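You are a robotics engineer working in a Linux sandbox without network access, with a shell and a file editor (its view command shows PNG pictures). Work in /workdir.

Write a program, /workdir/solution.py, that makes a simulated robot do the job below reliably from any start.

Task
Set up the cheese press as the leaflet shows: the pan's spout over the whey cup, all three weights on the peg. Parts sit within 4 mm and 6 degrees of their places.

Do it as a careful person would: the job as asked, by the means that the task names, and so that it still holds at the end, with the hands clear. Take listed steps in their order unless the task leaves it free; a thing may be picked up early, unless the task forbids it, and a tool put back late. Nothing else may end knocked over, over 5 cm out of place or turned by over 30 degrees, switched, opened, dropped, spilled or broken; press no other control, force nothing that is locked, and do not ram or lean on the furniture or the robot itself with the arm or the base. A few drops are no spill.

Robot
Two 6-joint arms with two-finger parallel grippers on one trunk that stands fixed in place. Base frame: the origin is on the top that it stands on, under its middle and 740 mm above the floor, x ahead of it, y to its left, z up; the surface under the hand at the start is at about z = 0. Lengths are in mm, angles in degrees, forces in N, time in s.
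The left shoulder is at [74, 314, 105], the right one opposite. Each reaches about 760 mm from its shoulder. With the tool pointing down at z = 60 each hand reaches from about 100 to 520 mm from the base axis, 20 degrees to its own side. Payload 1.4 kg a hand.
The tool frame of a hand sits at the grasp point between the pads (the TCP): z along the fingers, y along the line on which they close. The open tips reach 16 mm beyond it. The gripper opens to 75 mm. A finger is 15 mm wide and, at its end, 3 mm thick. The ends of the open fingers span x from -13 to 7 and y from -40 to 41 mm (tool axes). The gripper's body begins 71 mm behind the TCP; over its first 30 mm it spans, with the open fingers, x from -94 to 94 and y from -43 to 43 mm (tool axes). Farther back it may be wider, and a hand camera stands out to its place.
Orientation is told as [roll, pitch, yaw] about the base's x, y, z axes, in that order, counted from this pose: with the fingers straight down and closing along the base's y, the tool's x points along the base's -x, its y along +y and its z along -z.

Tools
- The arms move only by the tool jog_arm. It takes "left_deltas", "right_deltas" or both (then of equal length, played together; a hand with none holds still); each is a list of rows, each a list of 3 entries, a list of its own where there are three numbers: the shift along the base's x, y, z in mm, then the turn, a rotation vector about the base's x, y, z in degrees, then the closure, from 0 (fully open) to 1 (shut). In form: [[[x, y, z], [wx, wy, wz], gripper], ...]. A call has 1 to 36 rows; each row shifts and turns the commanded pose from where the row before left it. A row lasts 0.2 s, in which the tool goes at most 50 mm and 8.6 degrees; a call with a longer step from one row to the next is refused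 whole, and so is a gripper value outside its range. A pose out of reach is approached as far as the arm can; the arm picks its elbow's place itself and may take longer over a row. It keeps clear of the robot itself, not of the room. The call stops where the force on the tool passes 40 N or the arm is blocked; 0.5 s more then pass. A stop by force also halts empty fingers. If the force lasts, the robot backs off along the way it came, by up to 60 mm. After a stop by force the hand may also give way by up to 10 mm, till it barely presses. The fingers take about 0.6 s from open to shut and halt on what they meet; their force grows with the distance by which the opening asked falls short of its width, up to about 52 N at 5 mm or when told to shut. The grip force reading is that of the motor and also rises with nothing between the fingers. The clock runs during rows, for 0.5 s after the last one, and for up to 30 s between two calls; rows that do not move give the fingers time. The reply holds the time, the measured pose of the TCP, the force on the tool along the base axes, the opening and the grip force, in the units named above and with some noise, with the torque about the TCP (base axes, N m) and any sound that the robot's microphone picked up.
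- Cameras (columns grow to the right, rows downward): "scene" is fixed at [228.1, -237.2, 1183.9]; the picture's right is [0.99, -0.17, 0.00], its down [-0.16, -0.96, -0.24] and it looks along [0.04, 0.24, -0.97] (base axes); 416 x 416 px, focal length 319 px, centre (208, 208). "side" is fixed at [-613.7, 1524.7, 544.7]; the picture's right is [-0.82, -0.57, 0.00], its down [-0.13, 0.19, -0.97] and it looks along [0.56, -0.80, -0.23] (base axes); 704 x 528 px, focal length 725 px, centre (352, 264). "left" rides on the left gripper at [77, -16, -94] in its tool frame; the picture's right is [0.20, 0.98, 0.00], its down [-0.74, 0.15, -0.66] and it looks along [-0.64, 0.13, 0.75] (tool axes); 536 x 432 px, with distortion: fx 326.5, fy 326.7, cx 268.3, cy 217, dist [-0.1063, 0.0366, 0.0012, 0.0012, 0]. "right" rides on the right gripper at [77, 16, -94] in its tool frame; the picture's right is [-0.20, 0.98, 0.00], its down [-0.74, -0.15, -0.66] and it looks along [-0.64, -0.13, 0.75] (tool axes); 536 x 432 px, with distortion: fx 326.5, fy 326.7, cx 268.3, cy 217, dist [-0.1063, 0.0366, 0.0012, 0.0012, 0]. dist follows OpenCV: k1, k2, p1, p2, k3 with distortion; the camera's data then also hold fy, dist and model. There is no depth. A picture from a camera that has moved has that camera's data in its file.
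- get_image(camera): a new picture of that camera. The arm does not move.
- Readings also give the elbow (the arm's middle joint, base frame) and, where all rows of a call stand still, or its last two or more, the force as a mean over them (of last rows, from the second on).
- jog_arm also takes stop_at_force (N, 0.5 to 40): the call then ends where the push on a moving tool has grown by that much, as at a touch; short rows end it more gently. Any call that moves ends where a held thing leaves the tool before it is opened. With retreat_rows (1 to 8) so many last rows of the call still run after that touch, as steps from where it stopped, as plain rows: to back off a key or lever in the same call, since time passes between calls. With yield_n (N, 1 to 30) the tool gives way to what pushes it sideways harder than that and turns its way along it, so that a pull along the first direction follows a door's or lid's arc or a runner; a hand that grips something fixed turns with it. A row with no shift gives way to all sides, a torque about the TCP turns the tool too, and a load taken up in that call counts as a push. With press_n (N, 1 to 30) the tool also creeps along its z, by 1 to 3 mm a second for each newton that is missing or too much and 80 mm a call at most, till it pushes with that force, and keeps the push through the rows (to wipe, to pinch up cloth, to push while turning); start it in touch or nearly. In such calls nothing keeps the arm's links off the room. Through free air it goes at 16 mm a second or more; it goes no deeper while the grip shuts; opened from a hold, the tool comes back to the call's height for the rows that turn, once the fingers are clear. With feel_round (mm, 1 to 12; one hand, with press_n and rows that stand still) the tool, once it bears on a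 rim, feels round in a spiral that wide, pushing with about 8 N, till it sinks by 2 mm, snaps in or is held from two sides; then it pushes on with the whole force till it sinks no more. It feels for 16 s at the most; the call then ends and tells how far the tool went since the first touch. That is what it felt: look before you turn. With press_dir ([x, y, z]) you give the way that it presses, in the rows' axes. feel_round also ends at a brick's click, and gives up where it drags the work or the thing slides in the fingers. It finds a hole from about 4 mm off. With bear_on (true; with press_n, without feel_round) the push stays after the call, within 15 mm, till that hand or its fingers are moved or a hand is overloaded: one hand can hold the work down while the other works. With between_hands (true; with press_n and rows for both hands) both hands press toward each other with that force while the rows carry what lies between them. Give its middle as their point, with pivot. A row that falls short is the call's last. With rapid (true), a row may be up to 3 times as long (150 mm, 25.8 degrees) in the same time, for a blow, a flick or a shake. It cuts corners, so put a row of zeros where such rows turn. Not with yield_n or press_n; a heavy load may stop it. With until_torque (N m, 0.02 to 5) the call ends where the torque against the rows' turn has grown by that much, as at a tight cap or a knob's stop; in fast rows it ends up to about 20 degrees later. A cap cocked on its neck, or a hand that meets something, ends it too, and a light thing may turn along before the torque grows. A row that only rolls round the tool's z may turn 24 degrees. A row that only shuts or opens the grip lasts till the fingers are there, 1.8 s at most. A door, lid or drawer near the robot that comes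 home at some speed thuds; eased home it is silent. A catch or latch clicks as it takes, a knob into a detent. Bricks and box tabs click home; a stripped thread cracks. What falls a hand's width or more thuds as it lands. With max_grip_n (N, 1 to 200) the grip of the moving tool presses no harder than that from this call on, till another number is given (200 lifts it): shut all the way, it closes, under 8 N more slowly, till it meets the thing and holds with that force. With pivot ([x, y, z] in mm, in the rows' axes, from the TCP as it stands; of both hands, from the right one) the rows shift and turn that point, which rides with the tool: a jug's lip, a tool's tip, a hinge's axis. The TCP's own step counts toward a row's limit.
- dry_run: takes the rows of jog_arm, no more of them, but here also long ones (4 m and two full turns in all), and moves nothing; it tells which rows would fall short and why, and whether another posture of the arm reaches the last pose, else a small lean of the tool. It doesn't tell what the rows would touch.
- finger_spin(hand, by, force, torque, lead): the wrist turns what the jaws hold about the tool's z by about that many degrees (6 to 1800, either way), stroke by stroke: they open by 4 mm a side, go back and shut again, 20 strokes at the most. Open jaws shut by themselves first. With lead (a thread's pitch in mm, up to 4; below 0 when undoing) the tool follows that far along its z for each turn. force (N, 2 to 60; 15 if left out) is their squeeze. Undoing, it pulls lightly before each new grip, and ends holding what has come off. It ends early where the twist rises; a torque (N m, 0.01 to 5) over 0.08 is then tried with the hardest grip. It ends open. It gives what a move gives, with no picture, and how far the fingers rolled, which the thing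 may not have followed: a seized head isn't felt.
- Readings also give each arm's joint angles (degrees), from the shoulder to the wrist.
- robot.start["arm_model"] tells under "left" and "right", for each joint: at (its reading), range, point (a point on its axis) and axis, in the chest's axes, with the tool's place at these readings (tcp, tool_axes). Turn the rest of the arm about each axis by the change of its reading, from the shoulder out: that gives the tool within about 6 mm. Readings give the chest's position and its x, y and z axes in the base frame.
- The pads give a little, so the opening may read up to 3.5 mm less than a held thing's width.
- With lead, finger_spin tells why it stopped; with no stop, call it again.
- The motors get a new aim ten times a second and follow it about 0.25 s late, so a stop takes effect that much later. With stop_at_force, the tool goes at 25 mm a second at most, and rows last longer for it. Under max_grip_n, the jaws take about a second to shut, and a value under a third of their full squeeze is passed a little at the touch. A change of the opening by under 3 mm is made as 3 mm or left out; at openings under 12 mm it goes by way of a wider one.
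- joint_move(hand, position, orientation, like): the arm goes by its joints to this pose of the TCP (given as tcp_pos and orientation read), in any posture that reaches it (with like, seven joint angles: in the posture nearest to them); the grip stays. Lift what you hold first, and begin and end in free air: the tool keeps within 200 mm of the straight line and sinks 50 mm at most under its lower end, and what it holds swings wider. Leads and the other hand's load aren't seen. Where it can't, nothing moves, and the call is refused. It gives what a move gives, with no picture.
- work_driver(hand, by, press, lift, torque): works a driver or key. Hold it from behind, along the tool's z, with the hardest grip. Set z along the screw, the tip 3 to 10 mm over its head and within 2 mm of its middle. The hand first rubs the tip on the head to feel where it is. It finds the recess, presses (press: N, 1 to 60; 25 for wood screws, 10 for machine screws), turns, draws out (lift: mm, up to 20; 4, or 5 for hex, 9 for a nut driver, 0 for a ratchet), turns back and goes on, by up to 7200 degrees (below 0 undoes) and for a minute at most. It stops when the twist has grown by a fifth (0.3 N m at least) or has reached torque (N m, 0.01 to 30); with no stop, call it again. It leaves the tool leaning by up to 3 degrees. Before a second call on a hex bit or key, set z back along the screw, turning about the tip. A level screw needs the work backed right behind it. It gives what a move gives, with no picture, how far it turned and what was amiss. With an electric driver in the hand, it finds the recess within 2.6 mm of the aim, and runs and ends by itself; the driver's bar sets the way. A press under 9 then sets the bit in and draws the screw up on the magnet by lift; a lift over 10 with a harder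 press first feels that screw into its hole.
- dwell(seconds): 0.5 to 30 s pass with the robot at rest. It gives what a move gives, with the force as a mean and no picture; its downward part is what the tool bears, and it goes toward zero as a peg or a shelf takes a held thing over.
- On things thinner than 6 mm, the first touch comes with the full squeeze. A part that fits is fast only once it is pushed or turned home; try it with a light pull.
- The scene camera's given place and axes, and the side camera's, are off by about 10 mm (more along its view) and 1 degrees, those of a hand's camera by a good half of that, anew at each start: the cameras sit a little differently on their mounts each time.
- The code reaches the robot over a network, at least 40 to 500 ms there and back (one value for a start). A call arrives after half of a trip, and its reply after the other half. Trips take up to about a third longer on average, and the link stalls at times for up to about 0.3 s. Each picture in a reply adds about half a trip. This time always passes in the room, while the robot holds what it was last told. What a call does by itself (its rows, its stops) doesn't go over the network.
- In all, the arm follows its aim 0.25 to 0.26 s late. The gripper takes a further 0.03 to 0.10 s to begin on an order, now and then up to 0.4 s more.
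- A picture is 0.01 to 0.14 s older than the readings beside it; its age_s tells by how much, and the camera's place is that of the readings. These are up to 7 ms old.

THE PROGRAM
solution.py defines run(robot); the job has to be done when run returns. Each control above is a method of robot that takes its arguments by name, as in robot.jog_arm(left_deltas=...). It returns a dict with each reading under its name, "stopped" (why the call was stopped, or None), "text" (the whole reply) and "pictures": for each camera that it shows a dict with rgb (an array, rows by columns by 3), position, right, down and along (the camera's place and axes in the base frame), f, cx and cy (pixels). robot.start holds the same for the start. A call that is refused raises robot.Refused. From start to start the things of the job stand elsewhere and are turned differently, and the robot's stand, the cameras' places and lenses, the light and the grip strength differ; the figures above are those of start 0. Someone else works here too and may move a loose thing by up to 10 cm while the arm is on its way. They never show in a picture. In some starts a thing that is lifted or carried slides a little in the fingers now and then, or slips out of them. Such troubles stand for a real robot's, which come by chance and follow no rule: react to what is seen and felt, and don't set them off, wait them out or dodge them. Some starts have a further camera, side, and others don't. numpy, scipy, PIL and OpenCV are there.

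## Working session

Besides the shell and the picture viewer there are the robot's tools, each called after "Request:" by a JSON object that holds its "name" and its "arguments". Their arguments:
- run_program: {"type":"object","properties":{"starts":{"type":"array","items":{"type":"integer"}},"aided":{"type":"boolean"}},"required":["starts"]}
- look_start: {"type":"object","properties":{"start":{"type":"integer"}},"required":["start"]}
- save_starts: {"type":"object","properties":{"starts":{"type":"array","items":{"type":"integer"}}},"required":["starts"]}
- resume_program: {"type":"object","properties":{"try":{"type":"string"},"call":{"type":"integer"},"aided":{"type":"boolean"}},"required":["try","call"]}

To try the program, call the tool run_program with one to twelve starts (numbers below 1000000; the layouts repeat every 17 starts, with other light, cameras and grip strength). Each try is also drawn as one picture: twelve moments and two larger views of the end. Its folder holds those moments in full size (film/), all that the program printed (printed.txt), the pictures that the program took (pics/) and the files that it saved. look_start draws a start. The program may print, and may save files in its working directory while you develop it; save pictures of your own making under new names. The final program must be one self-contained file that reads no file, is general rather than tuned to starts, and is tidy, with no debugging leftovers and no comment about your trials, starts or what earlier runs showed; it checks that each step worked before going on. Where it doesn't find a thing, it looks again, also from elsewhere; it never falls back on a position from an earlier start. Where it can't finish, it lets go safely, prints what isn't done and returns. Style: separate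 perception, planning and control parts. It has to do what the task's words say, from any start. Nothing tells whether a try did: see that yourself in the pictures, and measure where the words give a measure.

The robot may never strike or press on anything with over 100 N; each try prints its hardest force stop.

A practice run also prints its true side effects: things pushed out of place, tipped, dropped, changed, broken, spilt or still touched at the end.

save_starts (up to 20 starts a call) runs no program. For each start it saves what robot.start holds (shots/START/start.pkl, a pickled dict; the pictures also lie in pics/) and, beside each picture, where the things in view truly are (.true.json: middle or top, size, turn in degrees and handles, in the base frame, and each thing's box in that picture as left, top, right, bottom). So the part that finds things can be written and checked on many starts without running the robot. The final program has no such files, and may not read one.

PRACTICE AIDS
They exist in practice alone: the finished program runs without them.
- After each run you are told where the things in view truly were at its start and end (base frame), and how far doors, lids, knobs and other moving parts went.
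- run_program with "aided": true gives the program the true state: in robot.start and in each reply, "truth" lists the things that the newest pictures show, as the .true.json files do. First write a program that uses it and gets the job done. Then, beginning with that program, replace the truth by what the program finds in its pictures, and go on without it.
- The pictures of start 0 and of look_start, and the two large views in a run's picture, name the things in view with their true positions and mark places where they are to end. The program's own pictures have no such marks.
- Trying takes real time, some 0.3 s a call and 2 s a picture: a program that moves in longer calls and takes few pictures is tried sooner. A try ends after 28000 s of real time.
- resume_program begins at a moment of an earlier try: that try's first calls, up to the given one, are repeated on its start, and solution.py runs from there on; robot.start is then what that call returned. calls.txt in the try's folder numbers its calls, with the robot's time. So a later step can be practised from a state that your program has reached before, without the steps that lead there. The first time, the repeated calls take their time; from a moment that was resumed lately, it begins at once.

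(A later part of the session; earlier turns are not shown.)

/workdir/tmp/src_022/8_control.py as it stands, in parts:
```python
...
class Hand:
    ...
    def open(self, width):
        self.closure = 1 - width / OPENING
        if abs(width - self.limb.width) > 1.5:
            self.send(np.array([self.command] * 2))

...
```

```bash
cd /workdir; cat src/7_*.py
```

```text
# ======================================================================================
# Planning: grasps, viewpoints and routes, all in the arms' true joint angles
# ======================================================================================

BOARD = 8
FAR = 60
APPROACH = 65
RETREAT = 45
HOVER = 11
ARMS_APART = 40
PARKED = 125
LEAFLET = Shape([Hull([(x, y, z) for x, z in ((508, 0), (760, 0), (640, 270), (760, 270)) for y in (-300, 300)])])
BASIN = Shape([Box((497, 760), (-660, -180), (0, 90))])
POLE = Shape([Tube(50, 0, 900)])
COLUMNS = [Shape([Tube(50, 0, 150, x=60, y=y), Box((20, 100), (y - 105, y + 105), (0, 20))]) for y in (300, -300)]


class Trouble(Exception):
    """A step can't go on as it was planned."""


class OutOfReach(Trouble):
    """A move was not begun, as the arm would not get there."""


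def carry_balls(poses, balls):
    centres = carry(poses, balls[:, :3])
    return np.concatenate([centres, np.broadcast_to(balls[:, 3:], centres.shape[:-1] + (1,))], -1)


def shape_gap(shape, pose, balls):
    """The least distance of each set of balls from a shape, up to FAR."""
    local = carry(inverse(pose), balls[..., :3])
    beyond = np.maximum(np.abs(local - shape.middle) - shape.half, 0)
    near = (beyond ** 2).sum(-1) < (FAR + balls[..., 3]) ** 2
    gaps = np.full(near.shape, float(FAR))
    gaps[near] = shape.distance(local[near]) - balls[..., 3][near]
    return gaps.min(-1)


def arm_balls(limb, joints, width):
    """The balls of the gripper (fingers first) and those of the links, at each of the joint angles."""
    links = limb.kinematics.links(joints)
    gripper = carry_balls(links[-1], np.r_[finger_balls(width), palm_balls(limb.camera.local)])
    return gripper, np.concatenate([carry_balls(links[i], balls) for i, balls in LINK_BALLS], -2), links


class Space:
    """The room as one arm finds it: with its load, with or without the other arm."""

    def __init__(self, world, limb, width=None, ignore=(), loaded=True, other_at=None):
        self.limb, self.solve = limb, limb.kinematics.solve
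        self.width = limb.width if width is None else width
        self.held = world.held_by(limb) if loaded else None
        self.obstacles = [(shape, np.eye(4)) for shape in (LEAFLET, BASIN, POLE)]
        self.obstacles += [(thing.shape, thing.pose()) for thing in world.located()
                           if thing not in ignore and thing.parent is not limb]
        self.floor = max([2 * thing.shape.half[2] + BOARD for thing in world.things if not thing.located], default=0)
        self.others = None
        if other_at is not None:
            other = world.other(limb)
            gripper, links, _ = arm_balls(other, np.reshape(other_at, (-1, 6)), other.width)
            self.others = np.concatenate([gripper[:, ::3], links], 1).reshape(-1, 4)

    def leeway(self, joints):
        """How far the joints are from their stops."""
        readings = joints - self.limb.errors[0]
        return np.nan_to_num(np.minimum(readings - JOINT_LOW, JOINT_HIGH - readings).min(-1), nan=-99)

    def gaps(self, joints):
        """The least distance to each obstacle, at each of the joint angles."""
        hand, arm, links = arm_balls(self.limb, joints, self.width)
        lows = hand[..., 2] - hand[..., 3] - BOARD * (np.arange(hand.shape[1]) >= FINGER_BALLS)
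        if self.held:
            load = carry_balls(links[-1] @ self.held.local, self.held.shape.balls())
            hand, lows = np.concatenate([hand, load], 1), np.c_[lows, load[..., 2] - load[..., 3]]
        whole = np.concatenate([hand, arm], 1)
        upper_arm = LINK_SOLIDS[0][1].distance(carry(inverse(links[1]), hand[..., :3])) - hand[..., 3]
        gaps = [lows.min(1) - self.floor, upper_arm.min(1) - 8] + [shape_gap(column, np.eye(4), hand) - 8 for column in COLUMNS]
        gaps += [shape_gap(shape, pose, whole) for shape, pose in self.obstacles]
        if self.others is not None:
            distance, index = KDTree(self.others[:, :3]).query(whole[..., :3], distance_upper_bound=190)
            gaps.append((distance - np.r_[self.others[:, 3], 0][index] - whole[..., 3] - ARMS_APART).min(1))
        return np.minimum(np.array(gaps).T, FAR)

    def rate(self, stations, least=1.5, comfort=20):
        """How good each column of tool poses is for the arm; minus infinity where it won't do."""
        joints = self.solve(stations)
        leeway, value = self.leeway(joints).min(0), np.full(stations.shape[1], -np.inf)
        able = leeway > 3
        if able.any():
            joints = joints[:, able]
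            gaps = np.min([self.gaps(station) for station in joints], axis=0)
            crowding = (np.maximum(1 - gaps / comfort, 0) ** 2).sum(1)
            twisting = ((joints[0, :, 4] - 90) / 70) ** 2 + (joints[0, :, 5] / 170) ** 2
            stretching = np.maximum(1 - (joints[..., 2].min(0) - JOINT_LOW[2]) / 25, 0)
            worth = np.minimum(leeway[able], 10) / 10 - crowding - twisting - stretching
            value[able] = np.where(gaps.min(1) > least, worth, -np.inf)
        return value


def hand_pose(place, heading, lean):
    """The tool facing a heading, its fingers leaning forward from straight down."""
    return frame(place) @ turn('z', heading) @ turn('y', -np.asarray(lean)) @ FINGERS_DOWN


def beside_shoulder(limb, swing, grasp=None):
    """A pose of rest, facing away from the shoulder, with any load upright. The swing counts outward."""
    heading, back = swing * limb.kinematics.side, np.interp(swing, (60, PARKED), (0, 1))
    spoke = frame(limb.kinematics.shoulder * (1, 1, 0)) @ turn('z', heading)
    if grasp is None:
        return spoke @ hand_pose((210 + 80 * back, 0, 215 - 15 * back), 0, 25 - 10 * back)
    upright = turn('z', 90 - bearing(grasp[:3, 1])) @ grasp
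    return spoke @ frame((300, 0, 110 + grasp[2, 3]), upright[:3, :3])


def grasps_of(kind, limb):
    """Tool poses in the part's frame, by manner of grip and by heading, and their worth."""
    grip = kind.grip
    height, lean, aside = mesh(grip.heights, grip.leans, grip.aside).T
    grasps = turn('z', grip.headings) @ hand_pose(np.c_[0 * aside, aside, height], 0, lean)[:, None]
    way_in = grasps @ shift(z=-np.array([0, 15, 30]))[:, None, None]
    finger_gap, palm_gap = (shape_gap(kind.shape, np.eye(4), carry_balls(way_in, balls)).min(0)
                            for balls in (finger_balls(grip.opening), palm_balls(limb.camera.local)))
    worth = -(.004 * lean + .002 * (height - grip.heights[0]))[:, None] - np.maximum(1 - palm_gap / 14, 0)
    worth[(finger_gap <= 0) | (palm_gap <= 6)] = -np.inf
    usable = np.isfinite(worth).any(1)
    return grasps[usable], worth[usable]


def rate_picks(world, limb, thing, pose, grasps, lift):
    tools = pose @ grasps.reshape(-1, 4, 4)
    stations = np.array([tools, tools @ shift(z=-APPROACH / 2), tools @ shift(z=-APPROACH), shift(z=lift) @ tools])
    space = Space(world, limb, thing.kind.grip.opening, [thing], loaded=False)
    values = space.rate(stations)
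    for tool in thing.spoilt:
        values -= 1.5 * np.exp(-(norm((tools - tool) * (60, 60, 60, 1), axis=(1, 2)) / 40) ** 2)
    return values.reshape(grasps.shape[:-2])


def standoff(goal, entry):
    """The height over its goal to which a thing is carried before it is lined up."""
    return max(entry + HOVER + 4, 68 - goal[2, 3])


def rate_places(world, limb, thing, goal, grasps, entry, least=1.5):
    flat = grasps.reshape(-1, 4, 4)
    stations = [goal @ shift(z=height) @ flat for height in (0, entry / 2, standoff(goal, entry))]
    stations = np.array(stations + [goal @ flat @ shift(z=-RETREAT)])
    space = Space(world, limb, release_width(thing.kind), [thing], loaded=False)
    return space.rate(stations, least).reshape(grasps.shape[:-2])


def release_width(kind):
    return min(kind.grip.width + 16, OPENING)


def pair_up(kind, picks, places):
    """The worth of each grasp at the pick, given the best way in which it can be put down."""
    if kind.period == 0:
        places = places.max(1, keepdims=True)
    elif kind.period == 180:
        places = np.maximum(places, np.roll(places, places.shape[1] // 2, 1))
    return picks + places


Move = namedtuple('Move', 'value limb grasp goal entry')
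Load = namedtuple('Load', 'shape local')
Ways = namedtuple('Ways', 'grasps worth picks places')


def plan_move(world, thing, lift, goal, entry, favour=None):
    """The best arm and grasp to take a thing to its goal, or to a stopover from which it gets there."""
    kind, pose, arms = thing.kind, thing.pose(), {}
    for limb in world.limbs.values():
        grasps, worth = grasps_of(kind, limb)
        picks = rate_picks(world, limb, thing, pose, grasps, lift) + worth
        if limb is favour:
            away = (pose @ grasps @ shift(z=-APPROACH) - limb.pose()) * (60, 60, 60, 1)
            picks -= norm(away, axis=(2, 3)) / 150 - .5
        arms[limb] = Ways(grasps, worth, picks, rate_places(world, limb, thing, goal, grasps, entry))

    def moves_of(limb, places, goal, entry):
        """The best move for each manner of grip, best first."""
        values = pair_up(kind, arms[limb].picks, places)
        return ranked(Move(row.max(), limb, grasps[row.argmax()], goal, entry)
                      for grasps, row in zip(arms[limb].grasps, values))

    def first_open(moves):
        return next((move for move in ranked(moves)[:5]
                     if can_carry(world, thing, move, shift(z=lift) @ pose @ move.grasp)), None)

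    direct = [move for limb, ways in arms.items() for move in moves_of(limb, ways.places, goal, entry)[:3]]
    best = first_open(direct)
    if best and best.value > -1:
        return best
    takers = [limb for limb, ways in arms.items() if np.isfinite(ways.picks).any()]
    finishers = {limb: ways for limb, ways in arms.items() if np.isfinite(ways.places).any()}
    relays = []
    for stop in stopovers(world, thing) if takers and finishers else ():
        onward = max(pair_up(kind, rate_picks(world, limb, thing, stop, ways.grasps, lift) + ways.worth,
                             ways.places).max() for limb, ways in finishers.items())
        for limb in takers if onward - 1.2 > (best.value if best else -np.inf) else ():
            places = rate_places(world, limb, thing, stop, arms[limb].grasps, BOARD)
            relays += [move._replace(value=min(move.value, onward) - 1.2)
                       for move in moves_of(limb, places, stop, BOARD)[:1]]
    moves = ranked(filter(None, (best, first_open(relays)))) or ranked(direct + relays)
    if not moves:
        raise Trouble(f'no grasp takes the {kind.name} to its place')
    return moves[0]


def ranked(moves):
    return sorted((move for move in moves if np.isfinite(move.value)), key=lambda move: -move.value)


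def can_carry(world, thing, move, start):
    """Whether a route leads from the start, a pose of the tool, to over the move's goal."""
    space = Space(world, move.limb, thing.kind.grip.width, [thing], loaded=False)
    space.held = Load(thing.shape, inverse(move.grasp))
    try:
        turned = plan_placing(world, move.limb, thing, move.grasp, move.goal, move.entry)
        end = move.goal @ shift(z=standoff(move.goal, move.entry)) @ turned @ move.grasp
        plan_route(space, *space.solve(np.array([start, end])), world.random)
    except Trouble:
        return False
    return True


def stopovers(world, thing):
    """Poses at which the thing can be set down to be gripped anew: on the bare table, or where others stood."""
    if thing.kind is POST:
        return []
    turns = turn('z', np.arange(0, thing.kind.period or 1, 45))
    obstacles = [(other.shape, other.pose()) for other in world.located() if other is not thing]
    obstacles += [(shape, np.eye(4)) for shape in [LEAFLET, BASIN, POLE] + COLUMNS]

    def choose(places, count):
        poses = (frame(places)[:, None] @ turns).reshape(-1, 4, 4)
        balls, chosen = carry_balls(poses, thing.shape.balls()), []
        room = np.min([shape_gap(shape, pose, balls) for shape, pose in obstacles], axis=0)
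        overhang = KDTree(places[:, :2]).query(balls[..., :2])[0].max(1)
        for i in np.argsort(overhang - room + norm(poses[:, :2, 3] - (280, 0), axis=1) / 10):
            apart = (norm((poses[i] - pose) * (100, 100, 0, 1)) > 60 for pose in chosen)
            if len(chosen) < count and room[i] > 20 and all(apart):
                chosen.append(poses[i])
        return chosen

    vacated = np.array([place for place, radius in world.vacated if radius >= thing.shape.half[1]])
    return [pose for places in (world.bare_places, vacated) if len(places)
            for pose in choose(places, 6 + 2 * len(turns))]


def plan_placing(world, limb, thing, grasp, goal, entry):
    """The turn of the thing on its goal, as far as the part allows one, that suits the arm best."""
    turns = turn('z', np.arange(0, 360, thing.kind.period or 5))
    values = rate_places(world, limb, thing, goal, turns @ grasp, entry, -1.5)
    if not np.isfinite(values.max()):
        raise Trouble(f'the {thing.kind.name} lies badly in the hand')
    return turns[values.argmax()]


def plan_stopover(world, thing):
    """A good place to put the held thing down, or else where it was taken from."""
    limb, grasp = thing.parent, inverse(thing.local)
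    grasps = turn('z', np.arange(0, 360, thing.kind.period or 10)) @ grasp
    moves = ranked(Move(rate_places(world, limb, thing, stop, grasps, BOARD, -1.5).max() + world.random.uniform(0, 1.5),
                        limb, grasp, stop, BOARD) for stop in stopovers(world, thing))
    return next((move.goal for move in moves[:8] if can_carry(world, thing, move, limb.pose())), thing.home)


def plan_rest(world, limb, swings):
    """Joint angles beside the shoulder at which the arm is clear; earlier swings are preferred."""
    space = Space(world, limb, other_at=world.other(limb).joints())
    poses = np.array([beside_shoulder(limb, swing, space.held and inverse(space.held.local)) for swing in swings])
    poses = shift(z=max(space.floor - 135, 0)) @ poses
    values = space.rate(poses[None], 10, 50) - .1 * np.arange(len(poses))
    if not np.isfinite(values.max()):
        raise OutOfReach('no place to rest')
    return space.solve(poses[values.argmax()])


def spread(doubt):
    """The greatest standard deviation sideways."""
    return np.sqrt(np.linalg.eigvalsh(doubt[:2, :2])[-1])


def plan_views(world, limb, points, other_at, least=25, unlike=(), distance=230, doubt=None, steep=.45):
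    """Joint angles, best first, from which the hand's camera sees the points.

    Views are preferred that are steep enough (a sine), unlike earlier ones, and across the doubt about a place.
    """
    space, target = Space(world, limb, OPENING, other_at=other_at), points.mean(0)
    joints = world.random.uniform((-70, -45, 34, -82, 28, -112), (85, 75, 140, 82, 152, 112), (120000, 6))
    joints = np.r_[[limb.joints()], joints + limb.errors[0]]
    tools = limb.kinematics.tool(joints)
    cameras = tools @ limb.camera.local
    seen, offset = carry(inverse(cameras), target[None])[:, 0], cameras[:, :3, 3] - target
    aside, far = norm(seen[:, :2] / np.maximum(seen[:, 2:], 1) - (0, -.25), axis=1), norm(offset, axis=1)
    value = -np.abs(far - distance) / 300 - aside - 2 * np.maximum(steep - offset[:, 2] / far, 0)
    value -= norm(joints - limb.joints(), axis=1) / 400
    for earlier in unlike:
        value += np.minimum(norm(joints - earlier, axis=1), 70) / 70
    if doubt is not None:
        left = (offset[:, :2] ** 2).sum(1) / (offset @ np.linalg.inv(doubt) * offset).sum(1)
        value -= 1.5 * np.sqrt(left) / spread(doubt)
    framing = np.flatnonzero((aside < .5) & (tools[:, 2, 3] > 70) & (tools[:, 2, 2] < -.2))
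    views = []
    for batch in np.array_split(framing[np.argsort(-value[framing])], len(framing) // 200 + 1):
        rating = space.rate(tools[None, batch], least, least + 15)
        for i, rated in list(zip(batch[rating > -np.inf], rating[rating > -np.inf]))[:25]:
            share = world.share_seen(limb, tools[i], points)
            views += [(value[i] + .3 * rated + 2.5 * share, i)] * int(share > .15)
        if len(views) >= 15:
            break
    return [joints[i] for _, i in sorted(views, reverse=True)]


def plan_route(space, start, goal, random, wanted=28):
    """Joint angles through which straight joint moves lead from start to goal, keeping their distance."""
    tool, ends = space.limb.kinematics.tool, np.array([start, goal])
    end_places, end_gaps = tool(ends)[:, :3, 3], space.gaps(ends)
    end_gaps = np.minimum(end_gaps, np.maximum(end_gaps.min(1, keepdims=True), 4))
    slant = max(10, tilt(tool(ends) @ space.held.local).max() + 3) if space.held else 0

    def passable(joints):
        tools = tool(joints)
        ramps = end_gaps - 1.5 + .3 * norm(tools[:, None, :3, 3] - end_places, axis=2, keepdims=True)
        level = tilt(tools @ space.held.local) < slant if space.held else True
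        return (space.gaps(joints) > np.minimum(ramps.min(1), gap)).all(1) & level

    def advance(a, b):
        """Gives b if the way there is clear, and else a point well short of the obstacle."""
        steps = np.linspace(a, b, int(norm(b - a) / 2) + 2)
        for first in range(1, len(steps), 16):
            free = passable(steps[first:first + 16])
            if not free.all():
                return steps[int(.7 * (first + free.argmin() - 1))]
        return b

    for gap in wanted * np.array([1, .6, .3]):
        if advance(start, goal) is goal:
            return ends
        vias = via_points(space, ends, random)
        route = grow_trees(ends, vias[passable(vias)], advance)
        if route:
            return straighten(route, advance)
    raise OutOfReach('no route')


def effort(step):
    return norm(step * (1, 1, 1, .5, .4, .4), axis=-1)


def via_points(space, ends, random, count=400):
    """Joint angles above and around the direct way, with the load upright; mostly the nearer ones first."""
    kinematics = space.limb.kinematics
    share = np.clip(random.uniform(-.3, 1.3, (count, 1)), 0, 1)
    tools = kinematics.tool(ends[0] + share * (ends[1] - ends[0]))
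    radial, size = bearing(tools[:, :3, 3] - kinematics.shoulder), random.uniform(.1, 1, count)
    moves = turn('z', radial) @ shift(*(size * random.uniform((-300, -130, -20), (70, 130, 300), (count, 3)).T))
    if space.held:
        grip = space.held.local
        axes = turn('z', bearing((tools @ grip)[:, :3, 1]) - 90 + size * random.normal(0, 25, count)) @ inverse(grip)
    else:
        axes = turn('z', radial) @ turn('y', -size * random.uniform(-15, 45, count)) @ turn('z', -radial) @ tools
    joints = space.solve(frame(tools[:, :3, 3] + moves[:, :3, 3], axes[:, :3, :3]))
    joints = np.r_[ends[1:], joints[space.leeway(joints) > 3]]
    detour = effort(joints - ends[:, None]).sum(0)
    return joints[np.argsort(detour + random.exponential(80, len(joints)))]


def grow_trees(ends, vias, advance):
    """Grows branches from both ends toward the via points and toward each other, until two meet."""
    trees = [[[end]] for end in ends]
    for count, target in enumerate(vias[:130]):
        grown = {}
        for side in (count % 2, 1 - count % 2):
            branch = min(trees[side], key=lambda branch: effort(branch[-1] - target))
            target = advance(branch[-1], target)
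            grown[side] = branch + [target]
            trees[side].append(grown[side])
        if grown[0][-1] is grown[1][-1]:
            return grown[0] + grown[1][-2::-1]
    return None


def straighten(route, advance):
    """Leaves out the corners that a route can do without."""
    kept = [route[0]]
    while len(route) > 1:
        skip = next(i for i in range(len(route) - 1, 0, -1) if i == 1 or advance(route[0], route[i]) is route[i])
        route = route[skip:]
        kept.append(route[0])
    return np.array(kept)
```

```bash
cd /workdir; grep -n -B22 -A6 'lower -> False' runs/022_start230/out.txt | cut -c1-190; awk 'length>120 {print FILENAME":"FNR": "length}' src/*.py
```

```text
151-  #124 see r: bas50/222d1[-2,-0,0|0/0] pan41/339d1[-2,-0,2|0/1]
152-  spout False -88.0>-88.0 [-84.0]
153-  #125 see l: bas42/185d1[-1,-0,0|0/0] panW50>78/75d4[-3,0,-3|3/1] wei64/114d0[-0,1,-1|0/0] wei64/75d0[-0,1,-0|0/0]
154-  #127 t210 mv r v12 n1 d3 to[285 161  89] off[-0.2 -3.4 -0.1] 0.6deg F[-3 -5 -3] 
155-  #129 t212 mv r v12 n1 d3 to[285 161  89] off[0.7 1.1 0.7] 0.1deg F[-3 -4 -2] 
156-  #130 see r: bas52/223d1[-2,-1,0|0/0] ~pan38/344d4[-4,0,-4|0/4]
157-  spout False -88.0>-88.0 [-84.0]
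158-  #131 see l: bas48/183d0[-1,-1,0|0/0] pan65/78d1[-4,-0,-4|1/4] wei62/114d0[-0,1,-0|0/0] wei64/75d0[-0,1,0|0/0]
159-  #133 t216 mv r v12 n1 d9 to[284 162  82] off[ 1.1  0.6 -1. ] 0.3deg F[3 5 0] 
160-  #135 t218 mv r v12 n1 d2 to[284 162  82] off[-1.8 -1.6 -0.8] 0.5deg F[7 9 2] 
161-  #137 t219 mv r v12 n1 d3 to[284 162  82] off[ 0.7 -0.6 -0.5] 0.2deg F[-5 -5 -3] 
162-lower pan #137 t219
163-  #139 t221 mv r v4 n2 d6 to[284 162  76] off[-1.4  0.8  0.4] 0.2deg F[3 4 0] 
164-  spout False -87.0>-87.0 [-84.0]
165-  #140 see r: bas45/254d2[-2,-0,0|0/0] pan43/360d4[-2,-2,1|3/3]
166-  spout False -86.2>-86.2 [-84.0]
167-  #141 see l: bas43/198d1[-1,-1,0|0/0] panW49>76/74d3[-3,-0,-1|2/3] wei63/114d0[-0,1,-0|0/0] wei60/75d0[-0,1,0|0/0]
168-  #143 t226 mv r v12 n1 d2 to[285 163  77] off[-1.8 -0.9  2.7] 0.4deg F[-4 -5 -3] 
169-  #145 t228 mv r v12 n1 d3 to[285 163  77] off[-0.5 -0.1  0.4] 0.1deg F[-3 -3 -2] 
170-  #146 see r: bas48/230d2[-0,-1,0|0/0] ~pan38/355d3[-1,-1,-1|0/1]
171-  spout False -87.1>-87.1 [-85.0]
172-  #147 see l: ~bas40/199d0[-1,-1,0|0/0] pan70/74d2[-2,-0,-2|1/1] wei61/114d0[-0,1,-0|0/0] wei59/75d0[-0,1,0|1/0]
173:  lower -> False
174-  lower misfit [4.4 2.  1. ]
175-  #149 t233 mv r v4 n3 d13 to[286 162  90] off[ 1.6 -0.9 -1.6] 0.2deg F[ 0  1 -3] 
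176-line_up pan #149 t233
177-  doubt 2.72 z3.03
178-watch left #149 t233
179-  #149 open l (75,) -> w75.1 f0.0
src/4_picture.py:83: 121
src/5_belief.py:121: 121
src/7_planning.py:79: 128
src/8_control.py:87: 121
src/9_job.py:299: 129
src/9_job.py:491: 124
```

```bash
cd /workdir; for d in runs/02[12]_start*; do echo "${d##*start} $(grep -c '^pick ' $d/out.txt) picks: $(grep '^pick ' $d/out.txt | awk '{print $2}' | uniq -c | awk '{printf "%s%s ", $2, $1}') maxF $(grep -o 'F\[[^]]*\]' $d/out.txt | tr -d 'F[]' | awk '{m=sqrt($1*$1+$2*$2+$3*$3); if(m>M)M=m} END{printf "%.0f", M}')"; done; which pyflakes flake8 pylint; python3 -m pyflakes --version 2>&1 | head -1
```

```text
216 0 picks:  maxF 5
217 15 picks: cup1 pan1 mou1 fol1 blo2 pos4 pla1 wei4  maxF 8
218 13 picks: cup1 pan1 mou1 fol1 blo1 pos4 pla1 wei3  maxF 14
219 13 picks: cup1 pan1 mou1 fol1 blo1 pos4 pla1 wei3  maxF 12
220 13 picks: cup1 pan1 mou1 fol1 blo1 pos4 pla1 wei3  maxF 9
221 16 picks: cup2 pan1 mou1 fol2 blo1 pos4 pla1 wei4  maxF 9
222 13 picks: cup1 pan1 mou1 fol1 blo1 pos4 pla1 wei3  maxF 14
223 14 picks: cup1 pan1 mou1 fol1 blo2 pos4 pla1 wei3  maxF 13
224 15 picks: cup2 pan1 mou1 fol1 blo2 pos4 pla1 wei3  maxF 10
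225 14 picks: cup1 pan2 mou1 fol1 blo1 pos4 pla1 wei3  maxF 13
226 17 picks: cup2 pan1 mou2 fol1 blo1 pos4 pla1 wei5  maxF 13
227 13 picks: cup1 pan1 mou1 fol1 blo1 pos4 pla1 wei3  maxF 11
228 14 picks: cup1 pan1 mou1 fol1 blo1 pos5 pla1 wei3  maxF 9
229 18 picks: cup3 pan1 mou1 fol1 blo1 pos6 pla1 wei4  maxF 14
230 15 picks: cup1 pan1 mou2 fol1 blo1 pos5 pla1 wei3  maxF 12
231 17 picks: cup1 pan1 mou1 fol2 blo1 pos5 pla1 wei5  maxF 11
232 16 picks: cup1 pan1 mou1 fol1 blo3 pos5 pla1 wei3  maxF 13
233 15 picks: cup1 pan1 mou1 fol1 blo1 pos5 pla1 wei4  maxF 12
234 13 picks: cup1 pan1 mou1 fol1 blo1 pos4 pla1 wei3  maxF 13
235 16 picks: cup1 pan2 mou1 fol2 blo1 pos4 pla1 wei4  maxF 14
python3.13: No module named pyflakeswhich: no pyflakes in (/usr/local/sbin:/usr/local/bin:/usr/sbin:/usr/bin:/sbin:/bin)
which: no flake8 in (/usr/local/sbin:/usr/local/bin:/usr/sbin:/usr/bin:/sbin:/bin)
which: no pylint in (/usr/local/sbin:/usr/local/bin:/usr/sbin:/usr/bin:/sbin:/bin)
```

```bash
cd /workdir; grep -nE '^(fit|pick|release|view|  fit misfit|  lower misfit).*' runs/022_start228/out.txt | awk '/fit pos/{p=1} /fit pla/{p=0} p' | cut -c1-80 | head -30; cat > dev/qual.py <<'E'
import re,sys,glob,numpy as np,collections
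for d in sorted(sum((glob.glob(f'/workdir/runs/{b}_start*') for b in sys.argv[1:]),[])):
    q=collections.defaultdict(list)
    for l in open(d+'/out.txt'):
        m=re.match(r'\s+#\d+ see (\w):(.*)',l)
        if not m: continue
        for n,a,p in re.findall(r'~?([a-z]{3})(?:W\d+>)?(\d+)/(\d+)d',m[2]):
            if int(p)>=100: q[n,m[1]].append(int(a))
    print(d[-3:],' '.join(f"{n}:"+'/'.join(f"{np.median(q[n,h]):.0f}" if q[n,h] else '-' for h in 'lr') for n in 'bas cup pan mou fol blo pos pla wei'.split()))
E
python3 dev/qual.py 021 022
```

```text
297:fit pos #266 t352
298:pick pos #266 t352
350:  lower misfit [0.2 0.3 0.1]
351:release pos bas #324 t414
357:  fit misfit [0.6 0.7 0.2]
358:fit pos #331 t420
359:pick pos #331 t420
399:  lower misfit [3.3 1.9 1.2]
400:release pos bas #374 t468
406:view left pos #381 t473
410:pick pos #382 t473
427:  lower misfit [0.2 0.1 0.8]
428:release pos bas #397 t494
434:  fit misfit [0.5 1.1 0.3]
435:fit pos #404 t500
436:pick pos #404 t500
481:  lower misfit [ 1.6 -1.2  1.7]
482:release pos bas #451 t549
488:  fit misfit [0.9 0.9 0.1]
489:fit pos #458 t555
490:pick pos #458 t555
537:  lower misfit [1.3 1.1 0.4]
538:release pos bas #509 t616
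544:  fit misfit [0.9 1.2 0.2]
216 bas:57/64 cup:-/73 pan:-/68 mou:-/92 fol:-/76 blo:-/- pos:-/- pla:73/- wei:63/66
217 bas:68/61 cup:-/79 pan:80/73 mou:66/61 fol:66/73 blo:62/65 pos:62/58 pla:74/80 wei:75/71
218 bas:67/52 cup:65/72 pan:75/64 mou:62/56 fol:62/60 blo:-/66 pos:66/- pla:73/75 wei:78/71
219 bas:60/55 cup:52/73 pan:65/68 mou:50/54 fol:-/60 blo:-/67 pos:62/- pla:72/68 wei:68/65
220 bas:57/60 cup:88/83 pan:74/74 mou:62/65 fol:-/71 blo:54/65 pos:72/70 pla:72/82 wei:74/71
221 bas:68/64 cup:82/78 pan:72/72 mou:65/58 fol:-/67 blo:60/68 pos:73/69 pla:75/84 wei:77/71
222 bas:65/61 cup:-/78 pan:75/71 mou:68/65 fol:65/70 blo:62/66 pos:75/64 pla:81/81 wei:79/74
223 bas:58/54 cup:60/77 pan:68/70 mou:55/58 fol:-/70 blo:62/64 pos:61/70 pla:70/74 wei:70/62
224 bas:60/60 cup:74/81 pan:72/75 mou:58/60 fol:69/64 blo:58/72 pos:65/70 pla:75/73 wei:74/70
225 bas:55/55 cup:-/78 pan:68/72 mou:52/59 fol:58/69 blo:50/70 pos:64/68 pla:70/76 wei:71/70
226 bas:66/59 cup:84/68 pan:80/73 mou:64/62 fol:63/76 blo:58/62 pos:69/- pla:76/81 wei:73/68
227 bas:65/60 cup:69/78 pan:72/69 mou:67/58 fol:60/71 blo:-/65 pos:76/88 pla:74/78 wei:74/68
228 bas:68/64 cup:86/72 pan:71/70 mou:59/59 fol:-/70 blo:58/65 pos:70/66 pla:76/78 wei:76/67
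229 bas:54/56 cup:67/76 pan:68/70 mou:52/56 fol:-/68 blo:-/63 pos:70/67 pla:64/65 wei:64/62
230 bas:62/46 cup:-/68 pan:87/62 mou:64/57 fol:64/68 blo:68/59 pos:77/- pla:77/62 wei:64/63
231 bas:51/46 cup:-/70 pan:73/67 mou:61/61 fol:-/72 blo:46/64 pos:72/- pla:69/78 wei:70/60
232 bas:60/44 cup:68/71 pan:70/67 mou:62/56 fol:59/66 blo:61/62 pos:68/58 pla:75/70 wei:72/63
233 bas:65/57 cup:60/80 pan:81/68 mou:54/60 fol:62/70 blo:52/70 pos:72/64 pla:76/78 wei:73/65
234 bas:63/60 cup:-/75 pan:80/73 mou:63/60 fol:-/74 blo:-/65 pos:64/66 pla:76/78 wei:78/72
235 bas:62/57 cup:76/78 pan:81/58 mou:59/63 fol:-/63 blo:-/60 pos:68/- pla:74/76 wei:72/66
```

```bash
cd /workdir; grep -E 'see r:.*bas' runs/022_start232/out.txt | sed -E 's/^ *#([0-9]+) see r:.*[ ](~?bas[^[]*).*/\1:\2/' | tr '\n' ' '; echo; for s in 230 231 232; do echo $s $(grep -c '~bas' runs/022_start$s/out.txt) of $(grep -c 'see.*bas' runs/022_start$s/out.txt); done
```

```text
21:bas57/483d16 24:bas57/668d7 27:bas62/585d4 46:bas58/272d4 50:bas54/507d1 58:bas55/561d1 65:bas52/626d1 93:~bas39/281d3 97:~bas37/270d2 99:~bas38/271d2 101:~bas37/271d2 117:~bas38/267d2 124:~bas35/261d2 150:bas82/84d3 154:bas75/102d1 172:bas66/126d2 179:bas68/135d2 222:bas80/65d0 226:bas84/67d0 233:bas73/50d0 305:bas75/34d1 319:bas76/34d0 327:bas80/37d1 334:bas69/27d1 384:bas49/153d2 388:bas46/166d0 392:bas51/299d2 396:bas41/217d2 410:bas40/210d0 417:bas41/209d0 436:bas46/175d1 440:bas42/198d0 444:bas43/296d4 448:bas48/174d2 474:bas46/169d1 481:bas44/191d0 500:bas42/309d1 504:bas41/309d0 508:bas46/388d2 526:bas44/389d0 533:bas44/383d1 554:bas42/278d2 558:bas43/273d1 562:bas52/429d2 566:bas50/204d2 586:bas50/216d0 593:bas48/216d0 616:~bas40/148d4 622:bas42/153d0 624:~bas38/154d0 626:~bas38/154d0 640:~bas39/127d1 650:~bas37/123d1 660:~bas39/132d1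 667:bas40/127d1 844:bas41/287d3 
230 4 of 120
231 9 of 114
232 12 of 97
```

```bash
cd /workdir; python3 dev/ov.py 022_start232 99 626 w=640 c=2; head -12 dev/ov.py
```

```text
"""ov.py run n n n ... -> tmp/a.png sheet of overlays"""
import sys,glob,cv2,numpy as np
d=glob.glob(f'/workdir/runs/*{sys.argv[1]}*')[-1] if not sys.argv[1].startswith('/') else sys.argv[1]
ns=[a for a in sys.argv[2:] if '=' not in a];o=dict(a.split('=') for a in sys.argv[2:] if '=' in a)
ims=[cv2.imread(f'{d}/ov/{int(n):03d}.jpg') if 'raw' not in o else cv2.imread(f'{d}/raw/{int(n):03d}.png') for n in ns]
w=int(o.get('w',804 if len(ims)<=2 else 600 if len(ims)<=4 else 480));cols=int(o.get('c',2 if len(ims)<=4 else 3))
ims=[cv2.resize(i,(w,int(w*i.shape[0]/i.shape[1])),interpolation=cv2.INTER_AREA) for i in ims];cols=min(cols,len(ims))
H=max(i.shape[0] for i in ims);M=np.zeros((H*((len(ims)+cols-1)//cols),w*cols,3),np.uint8)
for k,i in enumerate(ims):M[k//cols*H:k//cols*H+i.shape[0],k%cols*w:k%cols*w+w]=i
cv2.imwrite('/workdir/tmp/a.png',M)
```

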